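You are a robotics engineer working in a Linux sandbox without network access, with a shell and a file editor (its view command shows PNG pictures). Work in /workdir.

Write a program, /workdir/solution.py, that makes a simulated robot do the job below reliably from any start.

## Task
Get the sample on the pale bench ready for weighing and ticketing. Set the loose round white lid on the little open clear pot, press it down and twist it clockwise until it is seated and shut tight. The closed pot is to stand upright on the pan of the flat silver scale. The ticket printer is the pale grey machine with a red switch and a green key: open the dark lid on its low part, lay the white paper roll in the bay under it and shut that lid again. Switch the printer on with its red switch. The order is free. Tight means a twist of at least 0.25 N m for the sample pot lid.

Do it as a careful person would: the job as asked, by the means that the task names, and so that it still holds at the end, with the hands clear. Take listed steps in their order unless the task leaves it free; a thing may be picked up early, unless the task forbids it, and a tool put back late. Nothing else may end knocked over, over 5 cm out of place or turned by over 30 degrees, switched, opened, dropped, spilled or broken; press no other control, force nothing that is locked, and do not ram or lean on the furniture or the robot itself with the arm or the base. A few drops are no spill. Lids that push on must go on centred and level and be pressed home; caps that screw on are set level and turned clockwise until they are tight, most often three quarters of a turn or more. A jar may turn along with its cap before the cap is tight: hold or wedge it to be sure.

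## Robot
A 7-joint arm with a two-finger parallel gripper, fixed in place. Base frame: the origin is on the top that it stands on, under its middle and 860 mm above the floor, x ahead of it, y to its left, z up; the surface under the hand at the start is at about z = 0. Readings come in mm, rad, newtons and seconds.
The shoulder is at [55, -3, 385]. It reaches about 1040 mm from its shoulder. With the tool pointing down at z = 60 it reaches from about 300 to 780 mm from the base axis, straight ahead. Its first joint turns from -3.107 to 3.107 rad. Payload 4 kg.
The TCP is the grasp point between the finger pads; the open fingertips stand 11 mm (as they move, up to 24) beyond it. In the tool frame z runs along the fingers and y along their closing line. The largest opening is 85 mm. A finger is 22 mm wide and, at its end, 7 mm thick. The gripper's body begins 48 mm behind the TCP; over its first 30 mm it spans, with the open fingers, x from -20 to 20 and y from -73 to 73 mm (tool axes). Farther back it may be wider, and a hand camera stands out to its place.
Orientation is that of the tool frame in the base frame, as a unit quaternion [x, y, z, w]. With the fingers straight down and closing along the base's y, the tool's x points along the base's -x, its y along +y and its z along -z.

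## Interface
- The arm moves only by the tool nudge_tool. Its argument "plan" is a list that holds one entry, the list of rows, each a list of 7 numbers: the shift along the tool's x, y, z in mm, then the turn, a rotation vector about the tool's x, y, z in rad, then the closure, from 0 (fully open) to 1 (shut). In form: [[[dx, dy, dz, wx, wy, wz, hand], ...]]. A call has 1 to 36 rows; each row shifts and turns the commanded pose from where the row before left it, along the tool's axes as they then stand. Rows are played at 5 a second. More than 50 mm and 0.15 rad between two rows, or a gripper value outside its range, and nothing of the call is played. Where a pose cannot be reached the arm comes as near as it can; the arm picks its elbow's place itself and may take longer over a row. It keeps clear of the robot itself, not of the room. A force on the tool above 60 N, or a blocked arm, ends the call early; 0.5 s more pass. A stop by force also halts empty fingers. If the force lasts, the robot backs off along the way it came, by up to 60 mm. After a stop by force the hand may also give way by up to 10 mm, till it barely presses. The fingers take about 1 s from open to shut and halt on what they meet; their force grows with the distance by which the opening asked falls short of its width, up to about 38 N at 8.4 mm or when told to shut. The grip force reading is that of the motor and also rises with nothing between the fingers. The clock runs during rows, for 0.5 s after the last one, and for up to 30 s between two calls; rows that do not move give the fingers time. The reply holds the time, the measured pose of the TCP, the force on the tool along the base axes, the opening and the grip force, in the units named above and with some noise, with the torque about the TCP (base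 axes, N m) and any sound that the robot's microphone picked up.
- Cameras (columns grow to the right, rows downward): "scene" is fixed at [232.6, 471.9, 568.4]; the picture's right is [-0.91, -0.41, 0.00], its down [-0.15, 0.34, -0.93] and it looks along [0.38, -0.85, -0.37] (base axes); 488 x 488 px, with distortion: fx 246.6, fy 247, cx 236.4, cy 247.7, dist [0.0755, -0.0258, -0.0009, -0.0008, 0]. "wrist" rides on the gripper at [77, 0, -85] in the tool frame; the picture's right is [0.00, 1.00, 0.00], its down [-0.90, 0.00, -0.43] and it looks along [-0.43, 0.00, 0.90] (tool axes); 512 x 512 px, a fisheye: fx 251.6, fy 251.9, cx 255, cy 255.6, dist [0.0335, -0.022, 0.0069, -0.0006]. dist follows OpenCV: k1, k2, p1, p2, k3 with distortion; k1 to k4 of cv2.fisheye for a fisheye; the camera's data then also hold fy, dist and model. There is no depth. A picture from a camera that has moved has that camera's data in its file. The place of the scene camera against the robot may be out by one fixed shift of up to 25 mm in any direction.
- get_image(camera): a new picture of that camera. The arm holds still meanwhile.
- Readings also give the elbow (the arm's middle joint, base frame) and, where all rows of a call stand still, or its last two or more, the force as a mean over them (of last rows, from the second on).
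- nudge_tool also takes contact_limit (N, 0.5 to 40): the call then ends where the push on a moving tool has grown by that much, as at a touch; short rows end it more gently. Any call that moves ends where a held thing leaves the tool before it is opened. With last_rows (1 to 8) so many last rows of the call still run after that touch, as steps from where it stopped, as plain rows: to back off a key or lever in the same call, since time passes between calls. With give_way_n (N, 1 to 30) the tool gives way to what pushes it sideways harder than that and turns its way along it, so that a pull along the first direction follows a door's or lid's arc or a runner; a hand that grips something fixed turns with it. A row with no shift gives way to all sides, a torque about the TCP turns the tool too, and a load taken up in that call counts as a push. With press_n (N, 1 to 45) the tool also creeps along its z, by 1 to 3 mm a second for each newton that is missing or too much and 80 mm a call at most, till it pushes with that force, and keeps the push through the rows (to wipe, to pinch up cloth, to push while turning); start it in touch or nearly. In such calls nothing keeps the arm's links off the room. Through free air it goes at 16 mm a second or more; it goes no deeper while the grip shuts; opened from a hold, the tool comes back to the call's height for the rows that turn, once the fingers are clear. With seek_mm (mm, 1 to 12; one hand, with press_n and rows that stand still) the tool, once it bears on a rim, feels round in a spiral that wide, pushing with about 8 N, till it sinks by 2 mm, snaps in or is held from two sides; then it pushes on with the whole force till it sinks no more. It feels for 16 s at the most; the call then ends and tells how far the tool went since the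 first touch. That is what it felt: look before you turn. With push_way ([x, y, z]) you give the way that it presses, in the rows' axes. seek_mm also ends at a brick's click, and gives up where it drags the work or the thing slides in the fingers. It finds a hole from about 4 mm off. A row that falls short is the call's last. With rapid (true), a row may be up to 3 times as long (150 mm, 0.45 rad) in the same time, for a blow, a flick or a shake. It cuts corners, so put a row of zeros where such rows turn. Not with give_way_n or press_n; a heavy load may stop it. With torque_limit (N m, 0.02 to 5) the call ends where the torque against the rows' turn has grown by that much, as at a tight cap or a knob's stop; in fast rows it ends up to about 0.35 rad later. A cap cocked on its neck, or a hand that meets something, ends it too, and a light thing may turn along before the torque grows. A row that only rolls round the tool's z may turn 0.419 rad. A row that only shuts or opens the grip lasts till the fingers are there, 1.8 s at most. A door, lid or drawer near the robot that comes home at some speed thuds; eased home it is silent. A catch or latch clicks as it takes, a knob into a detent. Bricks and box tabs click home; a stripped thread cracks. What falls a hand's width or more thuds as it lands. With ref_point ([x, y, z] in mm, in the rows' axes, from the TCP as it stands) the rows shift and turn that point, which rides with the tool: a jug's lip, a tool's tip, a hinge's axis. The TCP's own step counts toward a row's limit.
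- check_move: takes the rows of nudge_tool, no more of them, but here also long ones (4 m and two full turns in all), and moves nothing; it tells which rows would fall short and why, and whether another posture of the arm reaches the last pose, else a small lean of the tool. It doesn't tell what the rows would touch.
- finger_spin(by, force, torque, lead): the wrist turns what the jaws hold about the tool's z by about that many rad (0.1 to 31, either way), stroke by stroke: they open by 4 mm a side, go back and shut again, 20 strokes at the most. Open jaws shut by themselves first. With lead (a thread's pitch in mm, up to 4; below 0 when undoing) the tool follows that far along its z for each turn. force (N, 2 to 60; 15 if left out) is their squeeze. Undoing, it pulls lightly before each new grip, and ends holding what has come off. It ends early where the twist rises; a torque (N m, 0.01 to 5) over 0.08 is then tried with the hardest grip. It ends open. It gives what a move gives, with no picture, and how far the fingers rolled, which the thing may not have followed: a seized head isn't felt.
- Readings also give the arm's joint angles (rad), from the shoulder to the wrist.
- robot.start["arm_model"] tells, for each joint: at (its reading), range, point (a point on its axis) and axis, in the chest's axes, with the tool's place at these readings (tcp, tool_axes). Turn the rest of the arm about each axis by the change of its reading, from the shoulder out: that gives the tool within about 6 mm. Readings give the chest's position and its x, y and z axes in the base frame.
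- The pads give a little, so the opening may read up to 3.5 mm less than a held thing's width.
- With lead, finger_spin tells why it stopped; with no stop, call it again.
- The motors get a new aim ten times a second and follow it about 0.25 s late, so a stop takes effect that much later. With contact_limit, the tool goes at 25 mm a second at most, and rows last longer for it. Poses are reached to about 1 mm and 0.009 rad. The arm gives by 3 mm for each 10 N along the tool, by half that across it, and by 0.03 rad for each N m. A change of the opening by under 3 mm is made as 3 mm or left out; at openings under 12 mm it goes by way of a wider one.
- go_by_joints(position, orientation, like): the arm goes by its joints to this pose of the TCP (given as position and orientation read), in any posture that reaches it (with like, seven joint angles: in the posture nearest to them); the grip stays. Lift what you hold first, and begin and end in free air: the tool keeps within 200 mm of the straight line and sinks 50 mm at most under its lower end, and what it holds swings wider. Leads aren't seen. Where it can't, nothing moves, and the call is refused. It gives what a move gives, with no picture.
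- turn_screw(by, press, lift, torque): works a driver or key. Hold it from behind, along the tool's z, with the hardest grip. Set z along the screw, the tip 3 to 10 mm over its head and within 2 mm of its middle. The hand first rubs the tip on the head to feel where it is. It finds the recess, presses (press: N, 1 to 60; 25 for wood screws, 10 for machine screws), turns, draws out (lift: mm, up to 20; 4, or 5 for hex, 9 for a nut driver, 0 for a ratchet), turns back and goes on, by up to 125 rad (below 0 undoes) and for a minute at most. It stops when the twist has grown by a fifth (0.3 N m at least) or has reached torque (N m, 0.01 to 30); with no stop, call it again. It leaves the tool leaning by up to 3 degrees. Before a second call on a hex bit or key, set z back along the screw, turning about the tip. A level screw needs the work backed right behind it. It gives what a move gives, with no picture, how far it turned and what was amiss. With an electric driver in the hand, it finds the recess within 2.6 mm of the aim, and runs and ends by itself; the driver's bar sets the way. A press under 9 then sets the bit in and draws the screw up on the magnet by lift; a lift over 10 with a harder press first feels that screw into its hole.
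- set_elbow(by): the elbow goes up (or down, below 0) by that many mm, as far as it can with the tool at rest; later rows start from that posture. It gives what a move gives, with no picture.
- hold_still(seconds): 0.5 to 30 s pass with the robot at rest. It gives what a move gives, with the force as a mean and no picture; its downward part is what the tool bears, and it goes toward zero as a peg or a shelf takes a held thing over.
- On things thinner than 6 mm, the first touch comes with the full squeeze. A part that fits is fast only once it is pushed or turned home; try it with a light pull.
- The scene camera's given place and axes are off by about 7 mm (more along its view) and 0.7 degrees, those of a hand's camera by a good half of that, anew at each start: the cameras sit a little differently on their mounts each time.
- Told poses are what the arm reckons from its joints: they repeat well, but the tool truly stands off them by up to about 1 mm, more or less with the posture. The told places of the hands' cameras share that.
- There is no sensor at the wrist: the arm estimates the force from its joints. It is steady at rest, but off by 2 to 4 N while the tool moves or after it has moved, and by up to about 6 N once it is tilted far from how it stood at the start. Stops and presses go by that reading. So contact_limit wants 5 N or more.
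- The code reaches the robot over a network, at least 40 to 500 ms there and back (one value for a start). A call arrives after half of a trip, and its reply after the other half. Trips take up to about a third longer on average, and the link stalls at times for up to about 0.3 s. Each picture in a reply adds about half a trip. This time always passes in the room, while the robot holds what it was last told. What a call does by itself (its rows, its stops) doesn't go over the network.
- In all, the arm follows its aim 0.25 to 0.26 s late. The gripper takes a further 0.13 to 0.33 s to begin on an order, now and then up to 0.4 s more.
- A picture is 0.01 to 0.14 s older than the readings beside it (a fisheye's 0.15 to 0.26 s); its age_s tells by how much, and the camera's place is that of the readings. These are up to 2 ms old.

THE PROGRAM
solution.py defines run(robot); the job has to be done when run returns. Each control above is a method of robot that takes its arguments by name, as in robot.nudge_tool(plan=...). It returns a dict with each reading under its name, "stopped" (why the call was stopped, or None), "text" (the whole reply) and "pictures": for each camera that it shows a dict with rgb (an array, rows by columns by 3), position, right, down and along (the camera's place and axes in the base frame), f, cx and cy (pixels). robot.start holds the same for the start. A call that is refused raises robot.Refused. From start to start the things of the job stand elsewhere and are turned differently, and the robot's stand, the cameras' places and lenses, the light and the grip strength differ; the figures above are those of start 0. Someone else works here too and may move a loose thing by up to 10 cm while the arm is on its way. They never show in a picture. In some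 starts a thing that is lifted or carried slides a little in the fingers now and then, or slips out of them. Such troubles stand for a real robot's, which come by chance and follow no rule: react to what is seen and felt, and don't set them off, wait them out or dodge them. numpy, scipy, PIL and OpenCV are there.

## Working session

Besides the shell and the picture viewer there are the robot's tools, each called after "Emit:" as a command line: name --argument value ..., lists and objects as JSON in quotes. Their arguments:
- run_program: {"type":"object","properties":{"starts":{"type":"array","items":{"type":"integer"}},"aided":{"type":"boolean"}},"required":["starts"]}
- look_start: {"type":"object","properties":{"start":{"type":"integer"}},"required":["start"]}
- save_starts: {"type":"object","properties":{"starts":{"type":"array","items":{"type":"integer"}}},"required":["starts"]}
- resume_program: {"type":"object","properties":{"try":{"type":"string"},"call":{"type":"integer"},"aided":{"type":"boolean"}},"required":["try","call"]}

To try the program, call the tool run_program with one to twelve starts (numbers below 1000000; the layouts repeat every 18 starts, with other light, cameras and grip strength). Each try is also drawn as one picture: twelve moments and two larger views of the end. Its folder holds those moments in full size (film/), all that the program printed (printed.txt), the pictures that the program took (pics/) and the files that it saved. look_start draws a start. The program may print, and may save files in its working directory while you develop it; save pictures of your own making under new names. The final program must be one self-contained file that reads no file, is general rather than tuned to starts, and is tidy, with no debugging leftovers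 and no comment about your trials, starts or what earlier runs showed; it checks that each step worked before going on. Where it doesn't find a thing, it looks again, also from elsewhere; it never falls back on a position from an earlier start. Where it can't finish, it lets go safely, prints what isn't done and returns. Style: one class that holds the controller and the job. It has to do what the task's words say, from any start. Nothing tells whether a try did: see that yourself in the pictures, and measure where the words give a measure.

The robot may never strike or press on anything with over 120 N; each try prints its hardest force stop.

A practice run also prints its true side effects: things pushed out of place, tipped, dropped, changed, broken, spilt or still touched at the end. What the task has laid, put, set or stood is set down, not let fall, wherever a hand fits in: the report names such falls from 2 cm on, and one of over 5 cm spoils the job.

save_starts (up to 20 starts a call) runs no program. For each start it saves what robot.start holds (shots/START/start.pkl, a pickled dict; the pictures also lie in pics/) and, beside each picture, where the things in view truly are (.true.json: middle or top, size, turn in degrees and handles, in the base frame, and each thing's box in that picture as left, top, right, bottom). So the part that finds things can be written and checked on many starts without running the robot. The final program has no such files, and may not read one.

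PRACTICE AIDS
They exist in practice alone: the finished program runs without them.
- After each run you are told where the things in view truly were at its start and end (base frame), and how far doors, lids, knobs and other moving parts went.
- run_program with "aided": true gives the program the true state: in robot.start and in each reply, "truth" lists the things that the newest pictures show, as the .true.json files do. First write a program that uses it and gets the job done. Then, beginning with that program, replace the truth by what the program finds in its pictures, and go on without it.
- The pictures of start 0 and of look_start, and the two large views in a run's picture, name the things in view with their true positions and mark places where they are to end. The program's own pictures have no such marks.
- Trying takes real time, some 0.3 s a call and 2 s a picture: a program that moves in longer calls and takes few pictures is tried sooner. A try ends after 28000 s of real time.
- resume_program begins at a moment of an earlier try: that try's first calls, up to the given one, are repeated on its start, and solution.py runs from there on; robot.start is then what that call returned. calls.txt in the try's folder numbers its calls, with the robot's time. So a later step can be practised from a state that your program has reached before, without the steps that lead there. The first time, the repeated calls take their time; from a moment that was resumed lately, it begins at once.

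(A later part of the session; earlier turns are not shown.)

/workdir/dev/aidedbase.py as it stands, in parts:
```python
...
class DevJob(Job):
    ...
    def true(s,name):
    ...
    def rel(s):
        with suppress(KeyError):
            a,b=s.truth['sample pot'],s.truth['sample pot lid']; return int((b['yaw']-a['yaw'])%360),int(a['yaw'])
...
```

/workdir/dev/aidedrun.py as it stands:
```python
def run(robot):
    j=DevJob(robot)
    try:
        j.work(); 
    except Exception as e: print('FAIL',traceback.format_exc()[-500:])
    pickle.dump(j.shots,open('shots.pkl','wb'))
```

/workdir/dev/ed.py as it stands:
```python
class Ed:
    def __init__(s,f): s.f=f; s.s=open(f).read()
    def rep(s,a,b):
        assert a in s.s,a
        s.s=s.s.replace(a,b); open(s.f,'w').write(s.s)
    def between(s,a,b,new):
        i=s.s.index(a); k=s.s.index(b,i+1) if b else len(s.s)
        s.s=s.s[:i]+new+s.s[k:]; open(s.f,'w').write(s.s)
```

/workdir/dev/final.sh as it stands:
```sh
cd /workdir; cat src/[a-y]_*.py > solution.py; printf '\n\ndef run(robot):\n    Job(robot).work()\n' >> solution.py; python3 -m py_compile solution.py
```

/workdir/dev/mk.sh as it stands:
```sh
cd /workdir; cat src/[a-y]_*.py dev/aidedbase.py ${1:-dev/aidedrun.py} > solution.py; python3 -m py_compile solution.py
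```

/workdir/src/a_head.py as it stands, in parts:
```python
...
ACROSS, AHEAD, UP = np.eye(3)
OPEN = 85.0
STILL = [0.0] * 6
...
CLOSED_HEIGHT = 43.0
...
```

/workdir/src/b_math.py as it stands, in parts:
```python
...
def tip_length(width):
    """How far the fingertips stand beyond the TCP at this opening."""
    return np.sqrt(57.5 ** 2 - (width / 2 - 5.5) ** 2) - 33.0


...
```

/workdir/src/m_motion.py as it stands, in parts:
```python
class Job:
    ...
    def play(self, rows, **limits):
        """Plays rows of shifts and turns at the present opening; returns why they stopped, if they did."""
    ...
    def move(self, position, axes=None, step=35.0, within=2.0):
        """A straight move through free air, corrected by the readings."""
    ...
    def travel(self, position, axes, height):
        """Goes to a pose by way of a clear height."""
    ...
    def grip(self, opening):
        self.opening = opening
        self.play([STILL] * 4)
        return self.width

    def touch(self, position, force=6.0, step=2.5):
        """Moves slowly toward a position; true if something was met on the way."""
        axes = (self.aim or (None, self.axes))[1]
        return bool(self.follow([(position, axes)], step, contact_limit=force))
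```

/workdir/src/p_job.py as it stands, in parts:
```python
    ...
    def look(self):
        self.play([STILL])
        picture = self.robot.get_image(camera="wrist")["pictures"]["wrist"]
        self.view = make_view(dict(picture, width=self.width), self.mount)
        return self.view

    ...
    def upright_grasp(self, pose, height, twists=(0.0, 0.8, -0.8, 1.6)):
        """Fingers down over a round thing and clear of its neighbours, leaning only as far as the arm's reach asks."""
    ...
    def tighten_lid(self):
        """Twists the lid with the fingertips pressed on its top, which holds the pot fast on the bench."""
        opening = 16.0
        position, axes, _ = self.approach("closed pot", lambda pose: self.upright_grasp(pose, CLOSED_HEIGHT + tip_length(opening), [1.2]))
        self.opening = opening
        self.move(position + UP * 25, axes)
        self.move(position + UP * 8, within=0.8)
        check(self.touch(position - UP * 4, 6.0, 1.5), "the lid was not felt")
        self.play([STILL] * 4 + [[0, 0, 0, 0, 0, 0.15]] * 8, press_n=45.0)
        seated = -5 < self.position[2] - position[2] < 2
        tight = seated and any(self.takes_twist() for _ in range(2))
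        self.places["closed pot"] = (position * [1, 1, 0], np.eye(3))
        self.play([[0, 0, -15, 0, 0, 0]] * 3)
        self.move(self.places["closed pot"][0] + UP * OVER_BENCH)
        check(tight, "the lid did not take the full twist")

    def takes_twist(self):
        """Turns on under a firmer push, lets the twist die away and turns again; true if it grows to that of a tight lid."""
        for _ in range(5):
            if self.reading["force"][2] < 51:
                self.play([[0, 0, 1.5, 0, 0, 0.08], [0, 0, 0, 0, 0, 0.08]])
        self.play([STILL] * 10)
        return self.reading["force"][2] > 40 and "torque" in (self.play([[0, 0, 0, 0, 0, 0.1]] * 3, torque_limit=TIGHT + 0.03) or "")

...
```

Emit:
resume_program --try "051_start205" --call 174 --aided true

```text
start 205: the program ran to its end; ended at 343 s after 16 calls; force stops 0; side effects: none; picture: runs/053_start205/film.png
truly, at the start (base frame, mm): sample pot middle [277.0, 140.0, 20.0], turned -86.0 degrees; check scale pan top [360.0, -258.0, 18.0], turned 180.0 degrees; ticket roll lid middle [681.0, -439.0, 110.0], turned to -0.0 degrees (shut 0.0, open 105.0); ticket roll middle [683.0, -23.0, 26.0], turned 53.0 degrees; ticket station power switch middle [713.0, -364.0, 72.0], turned to -8.0 degrees (shut -8.0, open 8.0); slate blue tester bottle pump middle [260.0, -487.0, 194.0], slid to -0.0 (shut 0.0, open 8.0); check scale middle [360.0, -240.0, 9.0], turned 180.0 degrees; check scale tare button middle [305.0, -154.0, 19.0], slid to -0.0 (shut 0.0, open 2.0); rubber stamp middle [550.0, -300.0, 39.0], turned -170.0 degrees
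truly, at the end (base frame, mm): sample pot middle [430.0, 23.0, 20.0], turned 104.0 degrees; check scale pan top [360.0, -258.0, 18.0], turned 180.0 degrees; ticket roll lid middle [681.0, -439.0, 110.0], turned to -0.0 degrees (shut 0.0, open 105.0); ticket station power switch middle [713.0, -364.0, 72.0], turned to 8.0 degrees (shut -8.0, open 8.0); sample pot lid middle [430.0, 23.0, 37.0], turned 119.0 degrees; check scale tare button middle [305.0, -154.0, 19.0], slid to -0.0 (shut 0.0, open 2.0); return slip card middle [580.0, -175.0, 0.0], turned -176.0 degrees; check scale middle [360.0, -240.0, 9.0], turned 180.0 degrees; old yellow offer ticket middle [770.0, -180.0, 0.0], turned 168.0 degrees
truly, parts that move: ticket roll lid turns from 0 (shut) to 105 (open) degrees: -0 at the start, -0 to -0 on the way, -0 at the end; ticket station power switch turns from -8 (shut) to 8 (open) degrees: -8 at the start, -8 to 8 on the way, 8 at the end; slate blue tester bottle pump slides from 0 (shut) to 8 (open) mm: -0 at the start, -0 to -0 on the way, -0 at the end; check scale tare button slides from 0 (shut) to 2 (open) mm: -0 at the start, -0 to -0 on the way, -0 at the end; green print key slides from 0 (shut) to 4 (open) mm: -0 at the start, -0 to -0 on the way, -0 at the end
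[430.2  24.3  67.7] [-0.4, -0.7, 0.6] [-0.152, 0.819, -0.304, 2.108, 0.763, 0.326, 0.473]
12 {'press_n': 45.0} [ 7.6 -1.  66.3] [0.1, -0.5, 43.1] [-0.1, 0.08, 0.08] 18.3 [ 0.   0.8 -0.1  2.1  0.2  0.2 -0.2] 
2 {} [ 7.7 -1.4 66.3] [0.6, -2.5, 46.5] [0.08, 0.35, -0.01] 18.9 [ 0.   0.8 -0.   2.1  0.2  0.2 -0.3] 
2 {} [ 7.9 -1.  62.1] [2.0, -2.8, 38.5] [0.16, 0.37, 0.01] 38.1 [ 0.   0.8 -0.   2.1  0.1  0.2 -0.4] 
2 {} [ 1.1 -1.5 44.5] [0.8, -1.2, 5.5] [0.37, 0.17, 0.03] 75.3 [ 0.1  0.8  0.   2.1  0.   0.2 -0.5] 
2 {} [ 0.8 -0.8 42.4] [0.8, -0.6, 6.0] [0.18, 0.13, 0.0] 78.9 [ 0.1  0.9  0.   2.1 -0.1  0.2 -0.6] 
2 {} [ 0.9 -0.7 41.4] [0.8, 0.4, 6.2] [-0.02, 0.22, 0.03] 81.6 [ 0.1  0.9  0.   2.1 -0.2  0.2 -0.6] 
10 {} [ 0.6 -0.9 41.5] [1.3, 1.1, 5.7] [0.01, 0.23, -0.02] 81.9 [ 0.1  0.9  0.   2.1 -0.2  0.2 -0.6] 
2 {} [ 1.4 -0.9 39.9] [1.0, 1.1, 6.4] [-0.03, 0.24, -0.12] 84.9 [ 0.1  0.9  0.   2.1 -0.2  0.2 -0.7] 
2 {} [ 1.6 -1.2 38.3] [1.6, -1.5, 5.7] [0.3, 0.32, 0.1] 87.6 [ 0.1  0.9  0.1  2.1 -0.3  0.2 -0.8] 
2 {} [ 1.4 -1.4 38. ] [-0.5, -1.7, 6.5] [0.32, 0.12, 0.05] 87.9 [ 0.1  0.9  0.1  2.1 -0.4  0.2 -0.9] 
2 {} [ 1.3 -0.9 37.6] [-0.4, -2.2, 11.4] [0.32, 0.17, -0.01] 87.9 [ 0.1  0.9  0.1  2.1 -0.5  0.2 -1. ] 
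2 {} [ 2.  -1.3 37.6] [-1.6, -1.1, 12.9] [0.27, -0.04, 0.04] 87.9 [ 0.1  0.9  0.1  2.1 -0.5  0.2 -1.1] 
10 {} [ 2.1 -1.1 37.6] [-1.5, -1.0, 13.3] [0.3, -0.05, -0.07] 87.9 [ 0.1  0.9  0.1  2.1 -0.5  0.2 -1.1] 
False
STOP ['run', '<module>'] stopped in row 3: the held thing left the tool; the commanded pose is  [430.  24.  68.] 30.0
3 {} [-0.1 -0.4 68.2] [-0.1, 0.5, -0.7] [0.05, -0.01, -0.18] 30.0 [ 0.2  0.8  0.2  2.1 -0.5  0.3 -1.1] stopped in row 3: the held thing left the tool; the commande
(15, 104) [430.  23.   0.]
```

```bash
cd /workdir; cat > dev/e11.py <<'E'
def run(robot):
    j=DevJob(robot); j.opening=16.0; j.move(j.position+UP*60); j.grip(OPEN); j.look(); print(j.rel())
    for opening in (0.0,8.0,12.0):
        c=j.true('pot')[0]; position,axes,_=j.upright_grasp((c,np.eye(3)),CLOSED_HEIGHT+tip_length(opening),[1.2])
        j.opening=OPEN; j.travel(position+UP*40,axes,0.0); j.grip(opening)
        j.move(position + UP * 8, within=0.8); j.touch(position - UP * 4, 6.0, 1.5); r0=j.rel()
        j.play([STILL] * 4+[[0, 0, 0, 0, 0, 0.15]] * 8, press_n=45.0); print(opening,j.reading['force'][2],j.width,np.round(j.position-position,1),end=' ')
        for k in range(3):
            j.play([[0, 0, 1.5, 0, 0, 0.08], [0, 0, 0, 0, 0, 0.08]]); print((j.reading['force'][2],j.width),end=' ')
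            if j.reading['force'][2]>51: break
        j.play([STILL]*10)
        print("torque" in (j.play([[0, 0, 0, 0, 0, 0.1]] * 3, torque_limit=0.28) or ""),end=' ')
        j.play([[0, 0, -15, 0, 0, 0]] * 3); j.opening=OPEN; j.move(position+UP*70); j.look()
        print(r0,j.rel())
E
sh dev/mk.sh dev/e11.py
```

```text
(no output)
```

Emit:
resume_program --try "051_start205" --call 174 --aided true

```text
start 205: the program ran to its end; ended at 393 s after 52 calls; force stops 0; side effects: none; picture: runs/054_start205/film.png
truly, at the start (base frame, mm): sample pot middle [277.0, 140.0, 20.0], turned -86.0 degrees; check scale pan top [360.0, -258.0, 18.0], turned 180.0 degrees; ticket roll lid middle [681.0, -439.0, 110.0], turned to -0.0 degrees (shut 0.0, open 105.0); ticket roll middle [683.0, -23.0, 26.0], turned 53.0 degrees; ticket station power switch middle [713.0, -364.0, 72.0], turned to -8.0 degrees (shut -8.0, open 8.0); slate blue tester bottle pump middle [260.0, -487.0, 194.0], slid to -0.0 (shut 0.0, open 8.0); check scale middle [360.0, -240.0, 9.0], turned 180.0 degrees; check scale tare button middle [305.0, -154.0, 19.0], slid to -0.0 (shut 0.0, open 2.0); rubber stamp middle [550.0, -300.0, 39.0], turned -170.0 degrees
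truly, at the end (base frame, mm): sample pot middle [442.0, 30.0, 20.0], turned 26.0 degrees; check scale pan top [360.0, -258.0, 18.0], turned 180.0 degrees; ticket station power switch middle [713.0, -364.0, 72.0], turned to 8.0 degrees (shut -8.0, open 8.0); sample pot lid middle [442.0, 30.0, 37.0], turned 39.0 degrees; check scale tare button middle [305.0, -154.0, 19.0], slid to -0.0 (shut 0.0, open 2.0); return slip card middle [580.0, -175.0, 0.0], turned -176.0 degrees; check scale middle [360.0, -240.0, 9.0], turned 180.0 degrees; old yellow offer ticket middle [770.0, -180.0, 0.0], turned 168.0 degrees
truly, parts that move: ticket roll lid turns from 0 (shut) to 105 (open) degrees: -0 at the start, -0 to -0 on the way, -0 at the end; ticket station power switch turns from -8 (shut) to 8 (open) degrees: -8 at the start, -8 to 8 on the way, 8 at the end; slate blue tester bottle pump slides from 0 (shut) to 8 (open) mm: -0 at the start, -0 to -0 on the way, -0 at the end; check scale tare button slides from 0 (shut) to 2 (open) mm: -0 at the start, -0 to -0 on the way, -0 at the end
(27, -113)
0.0 43.8 0.0 [ 6.1 -2.1 -1.1] (46.2, 0.0) (50.6, 0.0) (53.0, 0.0) True (27, -113) (18, -134)
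8.0 46.2 8.1 [ 8.2 -0.9 -1.1] (48.7, 8.4) (53.0, 8.4) True (18, -134) (14, 136)
12.0 44.2 14.4 [ 8.4 -0.7 -1.1] (47.5, 14.1) (50.7, 14.4) (55.5, 15.3) False STOP ['<module>', '_run_code'] stopped in row 3: the held thing left the tool; the commanded pose is  [440.  29.  78.] 52.8
(14, 136) (13, 26)
```

```bash
cd /workdir; cat > dev/_e.py <<'E'
from ed import Ed
e=Ed('src/p_job.py')
e.rep('''which holds the pot fast on the bench."""
        opening = 16.0''','''which holds the pot fast on the bench.

        Shut fingertips would slip on the lid, and widely parted ones would splay under the push.
        """
        opening = 7.0''')
e.rep('''if self.reading["force"][2] < 51:''','''if self.reading["force"][2] < 51 and self.width < 15:''')
E
PYTHONPATH=dev python3 dev/_e.py
cat > dev/e11.py <<'E'
class J2(DevJob):
    def approach(s,name,f,*a):
        p=(s.true('pot')[0],np.eye(3)); s.places[name]=p; g=f(p); s.travel(g[0]+UP*40,g[1],0.0); return g
    def play(s,rows,**k):
        r=DevJob.play(s,rows,**k)
        if sys._getframe(1).f_code.co_name in('takes_twist','tighten_lid'): print(s.reading['force'][2],s.width,(r or '')[18:30],end='| ')
        return r
def run(robot):
    j=J2(robot); j.look(); print(j.rel())
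    for k in range(4):
        try: j.tighten_lid()
        except RuntimeError as e: print(e)
        j.opening=OPEN; j.look(); print(j.rel())
E
sh dev/mk.sh dev/e11.py;  awk 'NR>=100 && $4=="get_image" {printf "%d ", $1}' runs/051_start206/calls.txt
```

```text
102 107 119 126 132 137 144 156 171 185 201 205 218 
```

Emit:
resume_program --try "051_start203" --call 154 --aided true

```text
start 203: the program ran to its end; ended at 463 s after 64 calls; force stops 0; side effects: none; picture: runs/055_start203/film.png
truly, at the start (base frame, mm): sample pot middle [421.0, -77.0, 20.0], turned -110.0 degrees; check scale pan top [410.0, -258.0, 18.0], turned 180.0 degrees; ticket roll lid middle [731.0, -439.0, 110.0], turned to -0.0 degrees (shut 0.0, open 105.0); ticket roll middle [893.0, -10.0, 26.0], turned -74.0 degrees; ticket station power switch middle [763.0, -364.0, 72.0], turned to -8.0 degrees (shut -8.0, open 8.0); sample pot lid middle [570.0, -40.0, 6.0], turned -180.0 degrees
truly, at the end (base frame, mm): sample pot middle [450.0, -79.0, 20.0], turned -128.0 degrees; check scale pan top [410.0, -258.0, 18.0], turned 180.0 degrees; ticket roll lid middle [731.0, -439.0, 110.0], turned to -0.0 degrees (shut 0.0, open 105.0); ticket station power switch middle [763.0, -364.0, 72.0], turned to 8.0 degrees (shut -8.0, open 8.0); sample pot lid middle [450.0, -79.0, 37.0], turned -108.0 degrees; check scale tare button middle [355.0, -154.0, 19.0], slid to -0.0 (shut 0.0, open 2.0); check scale middle [410.0, -240.0, 9.0], turned 180.0 degrees; return slip card middle [630.0, -175.0, 0.0], turned -176.0 degrees; rubber stamp middle [600.0, -300.0, 39.0], turned -170.0 degrees; ink pad middle [480.0, -470.0, 8.0], turned -180.0 degrees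; green print key middle [708.0, -365.0, 73.0], slid to -0.0 (shut 0.0, open 4.0); old yellow offer ticket middle [820.0, -180.0, 0.0], turned 168.0 degrees; slate blue tester bottle pump middle [310.0, -487.0, 194.0], slid to -0.0 (shut 0.0, open 8.0); slate blue tester bottle middle [310.0, -490.0, 88.0], turned -180.0 degrees
truly, parts that move: ticket roll lid turns from 0 (shut) to 105 (open) degrees: -0 at the start, -0 to 103.8 on the way, -0 at the end; ticket station power switch turns from -8 (shut) to 8 (open) degrees: -8 at the start, -8 to 8 on the way, 8 at the end; copper brown shampoo bottle pump slides from 0 (shut) to 8 (open) mm: -0 at the start, -0 to -0 on the way, -0 at the end; hair mask flip lid turns from 0 (shut) to 150 (open) degrees: -0 at the start, -0 to -0 on the way, -0 at the end; slate blue tester bottle pump slides from 0 (shut) to 8 (open) mm: -0 at the start, -0 to -0 on the way, -0 at the end; check scale tare button slides from 0 (shut) to 2 (open) mm: -0 at the start, -0 to -0 on the way, -0 at the end; green print key slides from 0 (shut) to 4 (open) mm: -0 at the start, -0 to -0 on the way, -0 at the end
(35, -136)
45.6 7.6 | 46.8 7.2 | 51.9 7.6 | 51.6 7.2 | 5.6 6.4 the torque g| -0.7 6.4 | (22, 156)
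43.4 7.2 | 45.2 7.2 | 50.8 7.2 | 53.1 7.2 | 52.6 7.2 | 3.9 6.4 the torque g| -0.7 6.4 | (21, 61)
43.4 8.0 | 47.4 8.0 | 50.0 7.6 | 54.2 8.0 | 53.8 7.6 | 2.9 6.4 the torque g| -0.4 6.4 | (21, -32)
44.1 9.2 | 49.9 9.2 | 50.0 9.2 | 53.5 9.6 | 54.2 9.6 | 4.3 8.0 the torque g| 0.0 8.0 | (20, -128)
```

```bash
cd /workdir; sh dev/final.sh
```

```text
(no output)
```

Emit:
run_program --starts '[212,213,214,215,216,217,218,219,220,221,222,223]'

```text
start 212: the program ran to its end; ended at 342 s after 187 calls; force stops 0; side effects: none; picture: runs/056_start212/film.png
truly, at the start (base frame, mm): sample pot middle [410.0, 88.0, 20.0], turned 3.0 degrees; check scale pan top [410.0, -258.0, 18.0], turned 180.0 degrees; ticket roll lid middle [731.0, -439.0, 110.0], turned to -0.0 degrees (shut 0.0, open 105.0); ticket roll middle [925.0, -49.0, 26.0], turned -126.0 degrees; ticket station power switch middle [763.0, -364.0, 72.0], turned to -8.0 degrees (shut -8.0, open 8.0); slate blue tester bottle pump middle [310.0, -487.0, 194.0], slid to -0.0 (shut 0.0, open 8.0); copper brown shampoo bottle pump middle [182.0, -496.0, 206.0], slid to -0.0 (shut 0.0, open 8.0); slate blue tester bottle middle [310.0, -490.0, 88.0], turned -180.0 degrees; sage green hair oil box flap middle [70.0, -478.0, 152.0], turned to -0.0 degrees (shut 0.0, open 160.0); copper brown shampoo bottle middle [180.0, -500.0, 93.0], turned 180.0 degrees; sage green hair oil box flap middle [-20.0, -458.0, 152.0], turned to -0.0 degrees (shut 0.0, open 160.0); sage green hair oil box middle [70.0, -480.0, 76.0], turned 174.0 degrees; check scale middle [410.0, -240.0, 9.0], turned 180.0 degrees; navy hair mask tube middle [0.0, -330.0, 104.0], turned -168.0 degrees; hair oil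 box flap middle [-15.0, -188.0, 152.0], turned to -0.0 degrees (shut 0.0, open 160.0); white scalp cream tube middle [265.0, -740.0, 559.0], turned -30.0 degrees
truly, at the end (base frame, mm): sample pot middle [411.0, -258.0, 38.0], turned -109.0 degrees; check scale pan top [410.0, -258.0, 18.0], turned -180.0 degrees; ticket roll lid middle [732.0, -439.0, 110.0], turned to -0.0 degrees (shut 0.0, open 105.0); ticket station power switch middle [763.0, -364.0, 72.0], turned to 8.0 degrees (shut -8.0, open 8.0); sample pot lid middle [411.0, -258.0, 55.0], turned -175.0 degrees; slate blue tester bottle pump middle [310.0, -487.0, 194.0], slid to -0.0 (shut 0.0, open 8.0); check scale middle [410.0, -240.0, 9.0], turned -180.0 degrees; check scale tare button middle [355.0, -154.0, 19.0], slid to -0.0 (shut 0.0, open 2.0); copper brown shampoo bottle pump middle [182.0, -496.0, 206.0], slid to -0.0 (shut 0.0, open 8.0); rubber stamp middle [600.0, -300.0, 39.0], turned -170.0 degrees; slate blue tester bottle middle [310.0, -490.0, 88.0], turned -180.0 degrees; ink pad middle [480.0, -470.0, 8.0], turned -180.0 degrees; return slip card middle [630.0, -175.0, 0.0], turned -176.0 degrees; copper brown shampoo bottle middle [180.0, -500.0, 93.0], turned 180.0 degrees; green print key middle [708.0, -365.0, 73.0], slid to -0.0 (shut 0.0, open 4.0); sage green hair oil box flap middle [70.0, -478.0, 152.0], turned to -0.0 degrees (shut 0.0, open 160.0)
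truly, parts that move: ticket roll lid turns from 0 (shut) to 105 (open) degrees: -0 at the start, -0 to 104 on the way, -0 at the end; ticket station power switch turns from -8 (shut) to 8 (open) degrees: -8 at the start, -8 to 8 on the way, 8 at the end; slate blue tester bottle pump slides from 0 (shut) to 8 (open) mm: -0 at the start, -0 to -0 on the way, -0 at the end; copper brown shampoo bottle pump slides from 0 (shut) to 8 (open) mm: -0 at the start, -0 to -0 on the way, -0 at the end; sage green hair oil box flap turns from 0 (shut) to 160 (open) degrees: -0 at the start, -0 to -0 on the way, -0 at the end; sage green hair oil box flap turns from 0 (shut) to 160 (open) degrees: -0 at the start, -0 to -0 on the way, -0 at the end; hair oil box flap turns from 0 (shut) to 160 (open) degrees: -0 at the start, -0 to -0 on the way, -0 at the end; plum shampoo box flap turns from 0 (shut) to 160 (open) degrees: -0 at the start, -0 to -0 on the way, -0 at the end
The job is done.

start 213: the program ran to its end; ended at 333 s after 195 calls; force stops 0; side effects: none; picture: runs/056_start213/film.png
truly, at the start (base frame, mm): sample pot middle [386.0, 118.0, 20.0], turned 160.0 degrees; check scale pan top [360.0, -258.0, 18.0], turned 180.0 degrees; ticket roll lid middle [681.0, -439.0, 110.0], turned to -0.0 degrees (shut 0.0, open 105.0); ticket roll middle [914.0, -16.0, 26.0], turned -84.0 degrees; slate blue tester bottle pump middle [260.0, -487.0, 194.0], slid to -0.0 (shut 0.0, open 8.0); rubber stamp middle [550.0, -300.0, 39.0], turned -170.0 degrees; green print key middle [658.0, -365.0, 73.0], slid to -0.0 (shut 0.0, open 4.0); check scale middle [360.0, -240.0, 9.0], turned 180.0 degrees; price ticket station plug middle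 [540.0, -558.0, 85.0], turned 180.0 degrees; return slip card middle [580.0, -175.0, 0.0], turned -176.0 degrees; check scale tare button middle [305.0, -154.0, 19.0], slid to -0.0 (shut 0.0, open 2.0); ink pad middle [430.0, -470.0, 8.0], turned 180.0 degrees; slate blue tester bottle middle [260.0, -490.0, 88.0], turned 180.0 degrees; copper brown shampoo bottle pump middle [132.0, -497.0, 206.0], slid to -0.0 (shut 0.0, open 8.0)
truly, at the end (base frame, mm): sample pot middle [359.0, -259.0, 38.0], turned 85.0 degrees; check scale pan top [360.0, -258.0, 18.0], turned 180.0 degrees; ticket roll lid middle [681.0, -439.0, 110.0], turned to -0.0 degrees (shut 0.0, open 105.0); ticket station power switch middle [713.0, -364.0, 72.0], turned to 8.0 degrees (shut -8.0, open 8.0); sample pot lid middle [359.0, -259.0, 55.0], turned -126.0 degrees; slate blue tester bottle pump middle [260.0, -487.0, 194.0], slid to -0.0 (shut 0.0, open 8.0); check scale middle [360.0, -240.0, 9.0], turned 180.0 degrees; check scale tare button middle [305.0, -154.0, 19.0], slid to -0.0 (shut 0.0, open 2.0); rubber stamp middle [550.0, -300.0, 39.0], turned -170.0 degrees; copper brown shampoo bottle pump middle [132.0, -497.0, 206.0], slid to -0.0 (shut 0.0, open 8.0); slate blue tester bottle middle [260.0, -490.0, 88.0], turned 180.0 degrees; ink pad middle [430.0, -470.0, 8.0], turned 180.0 degrees; return slip card middle [580.0, -175.0, 0.0], turned -176.0 degrees; copper brown shampoo bottle middle [130.0, -500.0, 93.0], turned 180.0 degrees; green print key middle [658.0, -365.0, 73.0], slid to -0.0 (shut 0.0, open 4.0); price ticket station plug middle [540.0, -558.0, 85.0], turned 180.0 degrees
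truly, parts that move: ticket roll lid turns from 0 (shut) to 105 (open) degrees: -0 at the start, -0 to 103.9 on the way, -0 at the end; slate blue tester bottle pump slides from 0 (shut) to 8 (open) mm: -0 at the start, -0 to -0 on the way, -0 at the end; green print key slides from 0 (shut) to 4 (open) mm: -0 at the start, -0 to -0 on the way, -0 at the end; check scale tare button slides from 0 (shut) to 2 (open) mm: -0 at the start, -0 to -0 on the way, -0 at the end; copper brown shampoo bottle pump slides from 0 (shut) to 8 (open) mm: -0 at the start, -0 to -0 on the way, -0 at the end; sage green hair oil box flap turns from 0 (shut) to 160 (open) degrees: -0 at the start, -0 to -0 on the way, -0 at the end; hair oil box flap turns from 0 (shut) to 160 (open) degrees: -0 at the start, -0 to -0 on the way, -0 at the end; sage green hair oil box flap turns from 0 (shut) to 160 (open) degrees: -0 at the start, -0 to -0 on the way, -0 at the end
The job is done.

start 214: the program ran to its end; ended at 455 s after 228 calls; force stops 0; side effects: none; picture: runs/056_start214/film.png
truly, at the start (base frame, mm): sample pot middle [426.0, 61.0, 20.0], turned -5.0 degrees; check scale pan top [360.0, -258.0, 18.0], turned 180.0 degrees; ticket roll lid middle [681.0, -439.0, 110.0], turned to -0.0 degrees (shut 0.0, open 105.0); ticket roll middle [614.0, 43.0, 26.0], turned -102.0 degrees; ticket station power switch middle [713.0, -364.0, 72.0], turned to -8.0 degrees (shut -8.0, open 8.0); sample pot lid middle [520.0, -40.0, 6.0], turned 180.0 degrees
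truly, at the end (base frame, mm): sample pot middle [359.0, -259.0, 38.0], turned -112.0 degrees; check scale pan top [360.0, -258.0, 18.0], turned 180.0 degrees; ticket roll lid middle [681.0, -439.0, 110.0], turned to -0.0 degrees (shut 0.0, open 105.0); ticket station power switch middle [713.0, -365.0, 72.0], turned to 8.0 degrees (shut -8.0, open 8.0); sample pot lid middle [359.0, -259.0, 55.0], turned -169.0 degrees; slate blue tester bottle pump middle [260.0, -487.0, 194.0], slid to -0.0 (shut 0.0, open 8.0); check scale middle [360.0, -240.0, 9.0], turned 180.0 degrees; check scale tare button middle [305.0, -154.0, 19.0], slid to -0.0 (shut 0.0, open 2.0); rubber stamp middle [550.0, -300.0, 39.0], turned -170.0 degrees; copper brown shampoo bottle pump middle [132.0, -497.0, 206.0], slid to -0.0 (shut 0.0, open 8.0); slate blue tester bottle middle [260.0, -490.0, 88.0], turned 180.0 degrees; ink pad middle [430.0, -470.0, 8.0], turned 180.0 degrees; return slip card middle [580.0, -175.0, 0.0], turned -176.0 degrees; copper brown shampoo bottle middle [130.0, -500.0, 93.0], turned 180.0 degrees; green print key middle [658.0, -366.0, 73.0], slid to -0.0 (shut 0.0, open 4.0); sage green hair oil box flap middle [20.0, -478.0, 152.0], turned to -0.0 degrees (shut 0.0, open 160.0)
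truly, parts that move: ticket roll lid turns from 0 (shut) to 105 (open) degrees: -0 at the start, -0 to 104.5 on the way, -0 at the end; ticket station power switch turns from -8 (shut) to 8 (open) degrees: -8 at the start, -8 to 8 on the way, 8 at the end; check scale tare button slides from 0 (shut) to 2 (open) mm: -0 at the start, -0 to -0 on the way, -0 at the end; slate blue tester bottle pump slides from 0 (shut) to 8 (open) mm: -0 at the start, -0 to -0 on the way, -0 at the end; green print key slides from 0 (shut) to 4 (open) mm: -0 at the start, -0 to -0 on the way, -0 at the end; copper brown shampoo bottle pump slides from 0 (shut) to 8 (open) mm: -0 at the start, -0 to -0 on the way, -0 at the end; sage green hair oil box flap turns from 0 (shut) to 160 (open) degrees: -0 at the start, -0 to -0 on the way, -0 at the end; sage green hair oil box flap turns from 0 (shut) to 160 (open) degrees: -0 at the start, -0 to -0 on the way, -0 at the end
Setback: the roll slipped out of the fingers.
Setback: the lid slipped out of the fingers.
The job is done.

start 215: the program ran to its end; ended at 346 s after 203 calls; force stops 0; side effects: none; picture: runs/056_start215/film.png
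truly, at the start (base frame, mm): sample pot middle [207.0, -200.0, 20.0], turned -16.0 degrees; check scale pan top [72.0, -437.0, 18.0], turned 135.0 degrees; ticket roll lid middle [172.0, -792.0, 110.0], turned to -0.0 degrees (shut 0.0, open 105.0); ticket roll middle [571.0, -486.0, 26.0], turned -171.0 degrees; copper brown shampoo bottle pump middle [-258.0, -444.0, 206.0], slid to -0.0 (shut 0.0, open 8.0); slate blue tester bottle pump middle [-160.0, -528.0, 194.0], slid to -0.0 (shut 0.0, open 8.0); sage green hair oil box flap middle [-324.0, -352.0, 152.0], turned to -0.0 degrees (shut 0.0, open 160.0); copper brown shampoo bottle middle [-262.0, -445.0, 93.0], turned 135.0 degrees; sage green hair oil box flap middle [-374.0, -274.0, 152.0], turned to -0.0 degrees (shut 0.0, open 160.0); slate blue tester bottle middle [-163.0, -530.0, 88.0], turned 135.0 degrees; hair oil box flap middle [-179.0, -87.0, 152.0], turned to -0.0 degrees (shut 0.0, open 160.0); white price ticket middle [-318.0, -671.0, 457.0], turned 135.0 degrees; navy hair mask tube middle [-269.0, -198.0, 104.0], turned 147.0 degrees; sage green hair oil box middle [-325.0, -354.0, 76.0], turned 129.0 degrees; scalp cream flip lid middle [-421.0, -625.0, 473.0], turned to -0.0 degrees (shut 0.0, open 150.0); scalp cream flip lid middle [-372.0, -675.0, 473.0], turned to -0.0 degrees (shut 0.0, open 150.0)
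truly, at the end (base frame, mm): check scale pan top [72.0, -437.0, 18.0], turned 135.0 degrees; ticket roll lid middle [171.0, -792.0, 110.0], turned to -0.0 degrees (shut 0.0, open 105.0); ticket station power switch middle [247.0, -762.0, 72.0], turned to 8.0 degrees (shut -8.0, open 8.0); sample pot lid middle [72.0, -438.0, 55.0], turned 145.0 degrees; slate blue tester bottle pump middle [-160.0, -528.0, 194.0], slid to -0.0 (shut 0.0, open 8.0); check scale middle [85.0, -424.0, 9.0], turned 135.0 degrees; check scale tare button middle [107.0, -325.0, 19.0], slid to -0.0 (shut 0.0, open 2.0); rubber stamp middle [177.0, -601.0, 39.0], turned 145.0 degrees; copper brown shampoo bottle pump middle [-258.0, -444.0, 206.0], slid to -0.0 (shut 0.0, open 8.0); slate blue tester bottle middle [-163.0, -530.0, 88.0], turned 135.0 degrees; ink pad middle [-28.0, -636.0, 8.0], turned 135.0 degrees; return slip card middle [286.0, -534.0, 0.0], turned 139.0 degrees; green print key middle [207.0, -724.0, 73.0], slid to -0.0 (shut 0.0, open 4.0); copper brown shampoo bottle middle [-262.0, -445.0, 93.0], turned 135.0 degrees; price ticket station plug middle [-13.0, -776.0, 85.0], turned 135.0 degrees; sage green hair oil box flap middle [-324.0, -352.0, 152.0], turned to -0.0 degrees (shut 0.0, open 160.0)
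truly, parts that move: ticket roll lid turns from 0 (shut) to 105 (open) degrees: -0 at the start, -0 to 103.8 on the way, -0 at the end; copper brown shampoo bottle pump slides from 0 (shut) to 8 (open) mm: -0 at the start, -0 to -0 on the way, -0 at the end; slate blue tester bottle pump slides from 0 (shut) to 8 (open) mm: -0 at the start, -0 to -0 on the way, -0 at the end; sage green hair oil box flap turns from 0 (shut) to 160 (open) degrees: -0 at the start, -0 to -0 on the way, -0 at the end; sage green hair oil box flap turns from 0 (shut) to 160 (open) degrees: -0 at the start, -0 to -0 on the way, -0 at the end; hair oil box flap turns from 0 (shut) to 160 (open) degrees: -0 at the start, -0 to -0 on the way, -0 at the end; scalp cream flip lid turns from 0 (shut) to 150 (open) degrees: -0 at the start, -0 to -0 on the way, -0 at the end; scalp cream flip lid turns from 0 (shut) to 150 (open) degrees: -0 at the start, -0 to -0 on the way, -0 at the end
The job is done.

start 216: the program ran to its end; ended at 389 s after 208 calls; force stops 0; side effects: none; picture: runs/056_start216/film.png
truly, at the start (base frame, mm): sample pot middle [280.0, -102.0, 20.0], turned 30.0 degrees; check scale pan top [360.0, -308.0, 18.0], turned 180.0 degrees; ticket roll lid middle [681.0, -489.0, 110.0], turned to -0.0 degrees (shut 0.0, open 105.0); ticket roll middle [658.0, -38.0, 26.0], turned 48.0 degrees; ticket station power switch middle [713.0, -414.0, 72.0], turned to -8.0 degrees (shut -8.0, open 8.0); slate blue tester bottle pump middle [260.0, -537.0, 194.0], slid to -0.0 (shut 0.0, open 8.0); copper brown shampoo bottle pump middle [132.0, -546.0, 206.0], slid to -0.0 (shut 0.0, open 8.0); slate blue tester bottle middle [260.0, -540.0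, 88.0], turned -180.0 degrees; sage green hair oil box flap middle [20.0, -528.0, 152.0], turned to -0.0 degrees (shut 0.0, open 160.0); copper brown shampoo bottle middle [130.0, -550.0, 93.0], turned 180.0 degrees; sage green hair oil box flap middle [-70.0, -508.0, 152.0], turned to -0.0 degrees (shut 0.0, open 160.0); check scale middle [360.0, -290.0, 9.0], turned 180.0 degrees; hair oil box flap middle [-65.0, -238.0, 152.0], turned to -0.0 degrees (shut 0.0, open 160.0); sage green hair oil box middle [20.0, -530.0, 76.0], turned 174.0 degrees; navy hair mask tube middle [-50.0, -380.0, 104.0], turned -168.0 degrees; check scale tare button middle [305.0, -204.0, 19.0], slid to -0.0 (shut 0.0, open 2.0)
truly, at the end (base frame, mm): sample pot middle [360.0, -308.0, 38.0], turned -82.0 degrees; check scale pan top [360.0, -308.0, 18.0], turned -180.0 degrees; ticket roll lid middle [681.0, -489.0, 110.0], turned to -0.0 degrees (shut 0.0, open 105.0); ticket station power switch middle [713.0, -414.0, 72.0], turned to 8.0 degrees (shut -8.0, open 8.0); sample pot lid middle [360.0, -308.0, 55.0], turned 161.0 degrees; slate blue tester bottle pump middle [260.0, -537.0, 194.0], slid to -0.0 (shut 0.0, open 8.0); check scale middle [360.0, -290.0, 9.0], turned -180.0 degrees; check scale tare button middle [305.0, -204.0, 19.0], slid to -0.0 (shut 0.0, open 2.0); rubber stamp middle [550.0, -350.0, 39.0], turned -170.0 degrees; copper brown shampoo bottle pump middle [132.0, -546.0, 206.0], slid to -0.0 (shut 0.0, open 8.0); slate blue tester bottle middle [260.0, -540.0, 88.0], turned -180.0 degrees; ink pad middle [430.0, -520.0, 8.0], turned -180.0 degrees; return slip card middle [580.0, -225.0, 0.0], turned -176.0 degrees; copper brown shampoo bottle middle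 [130.0, -550.0, 93.0], turned 180.0 degrees; green print key middle [658.0, -415.0, 73.0], slid to -0.0 (shut 0.0, open 4.0); price ticket station plug middle [540.0, -608.0, 85.0], turned 180.0 degrees
truly, parts that move: ticket roll lid turns from 0 (shut) to 105 (open) degrees: -0 at the start, -0 to 103.2 on the way, -0 at the end; ticket station power switch turns from -8 (shut) to 8 (open) degrees: -8 at the start, -8 to 8 on the way, 8 at the end; slate blue tester bottle pump slides from 0 (shut) to 8 (open) mm: -0 at the start, -0 to -0 on the way, -0 at the end; copper brown shampoo bottle pump slides from 0 (shut) to 8 (open) mm: -0 at the start, -0 to -0 on the way, -0 at the end; sage green hair oil box flap turns from 0 (shut) to 160 (open) degrees: -0 at the start, -0 to -0 on the way, -0 at the end; sage green hair oil box flap turns from 0 (shut) to 160 (open) degrees: -0 at the start, -0 to -0 on the way, -0 at the end; hair oil box flap turns from 0 (shut) to 160 (open) degrees: -0 at the start, -0 to -0 on the way, -0 at the end; check scale tare button slides from 0 (shut) to 2 (open) mm: -0 at the start, -0 to -0 on the way, -0 at the end
The job is done.

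start 217: the program ran to its end; ended at 484 s after 232 calls; force stops 0; side effects: none; picture: runs/056_start217/film.png
truly, at the start (base frame, mm): sample pot middle [581.0, 38.0, 20.0], turned -107.0 degrees; check scale pan top [410.0, -258.0, 18.0], turned 180.0 degrees; ticket roll lid middle [731.0, -439.0, 110.0], turned to -0.0 degrees (shut 0.0, open 105.0); ticket roll middle [690.0, -76.0, 26.0], turned 151.0 degrees; ticket station power switch middle [763.0, -364.0, 72.0], turned to -8.0 degrees (shut -8.0, open 8.0); sample pot lid middle [570.0, -40.0, 6.0], turned 180.0 degrees; check scale tare button middle [355.0, -154.0, 19.0], slid to -0.0 (shut 0.0, open 2.0)
truly, at the end (base frame, mm): sample pot middle [411.0, -258.0, 38.0], turned -163.0 degrees; check scale pan top [410.0, -258.0, 18.0], turned 180.0 degrees; ticket roll lid middle [731.0, -439.0, 110.0], turned to -0.0 degrees (shut 0.0, open 105.0); sample pot lid middle [411.0, -258.0, 55.0], turned -125.0 degrees; slate blue tester bottle pump middle [310.0, -487.0, 194.0], slid to -0.0 (shut 0.0, open 8.0); check scale middle [410.0, -240.0, 9.0], turned 180.0 degrees; check scale tare button middle [355.0, -154.0, 19.0], slid to -0.0 (shut 0.0, open 2.0); copper brown shampoo bottle pump middle [182.0, -497.0, 206.0], slid to -0.0 (shut 0.0, open 8.0); slate blue tester bottle middle [310.0, -490.0, 88.0], turned 180.0 degrees; rubber stamp middle [600.0, -300.0, 39.0], turned -170.0 degrees; ink pad middle [480.0, -470.0, 8.0], turned 180.0 degrees; return slip card middle [630.0, -175.0, 0.0], turned -176.0 degrees; copper brown shampoo bottle middle [180.0, -500.0, 93.0], turned 180.0 degrees; green print key middle [708.0, -366.0, 73.0], slid to -0.0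 (shut 0.0, open 4.0); sage green hair oil box flap middle [70.0, -478.0, 152.0], turned to -0.0 degrees (shut 0.0, open 160.0); hair oil box flap middle [-15.0, -188.0, 152.0], turned to -0.0 degrees (shut 0.0, open 160.0)
truly, parts that move: ticket roll lid turns from 0 (shut) to 105 (open) degrees: -0 at the start, -0 to 103.7 on the way, -0 at the end; ticket station power switch turns from -8 (shut) to 8 (open) degrees: -8 at the start, -8 to 8 on the way, 8 at the end; check scale tare button slides from 0 (shut) to 2 (open) mm: -0 at the start, -0 to -0 on the way, -0 at the end; plum shampoo box flap turns from 0 (shut) to 160 (open) degrees: -0 at the start, -0 to -0 on the way, -0 at the end; copper brown shampoo bottle pump slides from 0 (shut) to 8 (open) mm: -0 at the start, -0 to -0 on the way, -0 at the end; coral body wash bottle pump slides from 0 (shut) to 8 (open) mm: -0 at the start, -0 to -0 on the way, -0 at the end; sage green hair oil box flap turns from 0 (shut) to 160 (open) degrees: -0 at the start, -0 to -0 on the way, -0 at the end; sage green hair oil box flap turns from 0 (shut) to 160 (open) degrees: -0 at the start, -0 to -0 on the way, -0 at the end
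The job is done.

start 218: the program ran to its end; ended at 454 s after 272 calls; force stops 0; side effects: none; picture: runs/056_start218/film.png
truly, at the start (base frame, mm): sample pot middle [381.0, 85.0, 20.0], turned 97.0 degrees; check scale pan top [360.0, -258.0, 18.0], turned 180.0 degrees; ticket roll lid middle [681.0, -439.0, 110.0], turned to -0.0 degrees (shut 0.0, open 105.0); ticket roll middle [679.0, -1.0, 26.0], turned -174.0 degrees; slate blue tester bottle pump middle [260.0, -487.0, 194.0], slid to -0.0 (shut 0.0, open 8.0); rubber stamp middle [550.0, -300.0, 39.0], turned -170.0 degrees; green print key middle [658.0, -365.0, 73.0], slid to -0.0 (shut 0.0, open 4.0); check scale middle [360.0, -240.0, 9.0], turned 180.0 degrees; price ticket station plug middle [540.0, -558.0, 85.0], turned 180.0 degrees; slate blue tester bottle middle [260.0, -490.0, 88.0], turned 180.0 degrees; copper brown shampoo bottle pump middle [132.0, -497.0, 206.0], slid to -0.0 (shut 0.0, open 8.0); ink pad middle [430.0, -470.0, 8.0], turned 180.0 degrees; check scale tare button middle [305.0, -154.0, 19.0], slid to -0.0 (shut 0.0, open 2.0); return slip card middle [580.0, -175.0, 0.0], turned -176.0 degrees; white price ticket middle [250.0, -700.0, 457.0], turned 180.0 degrees
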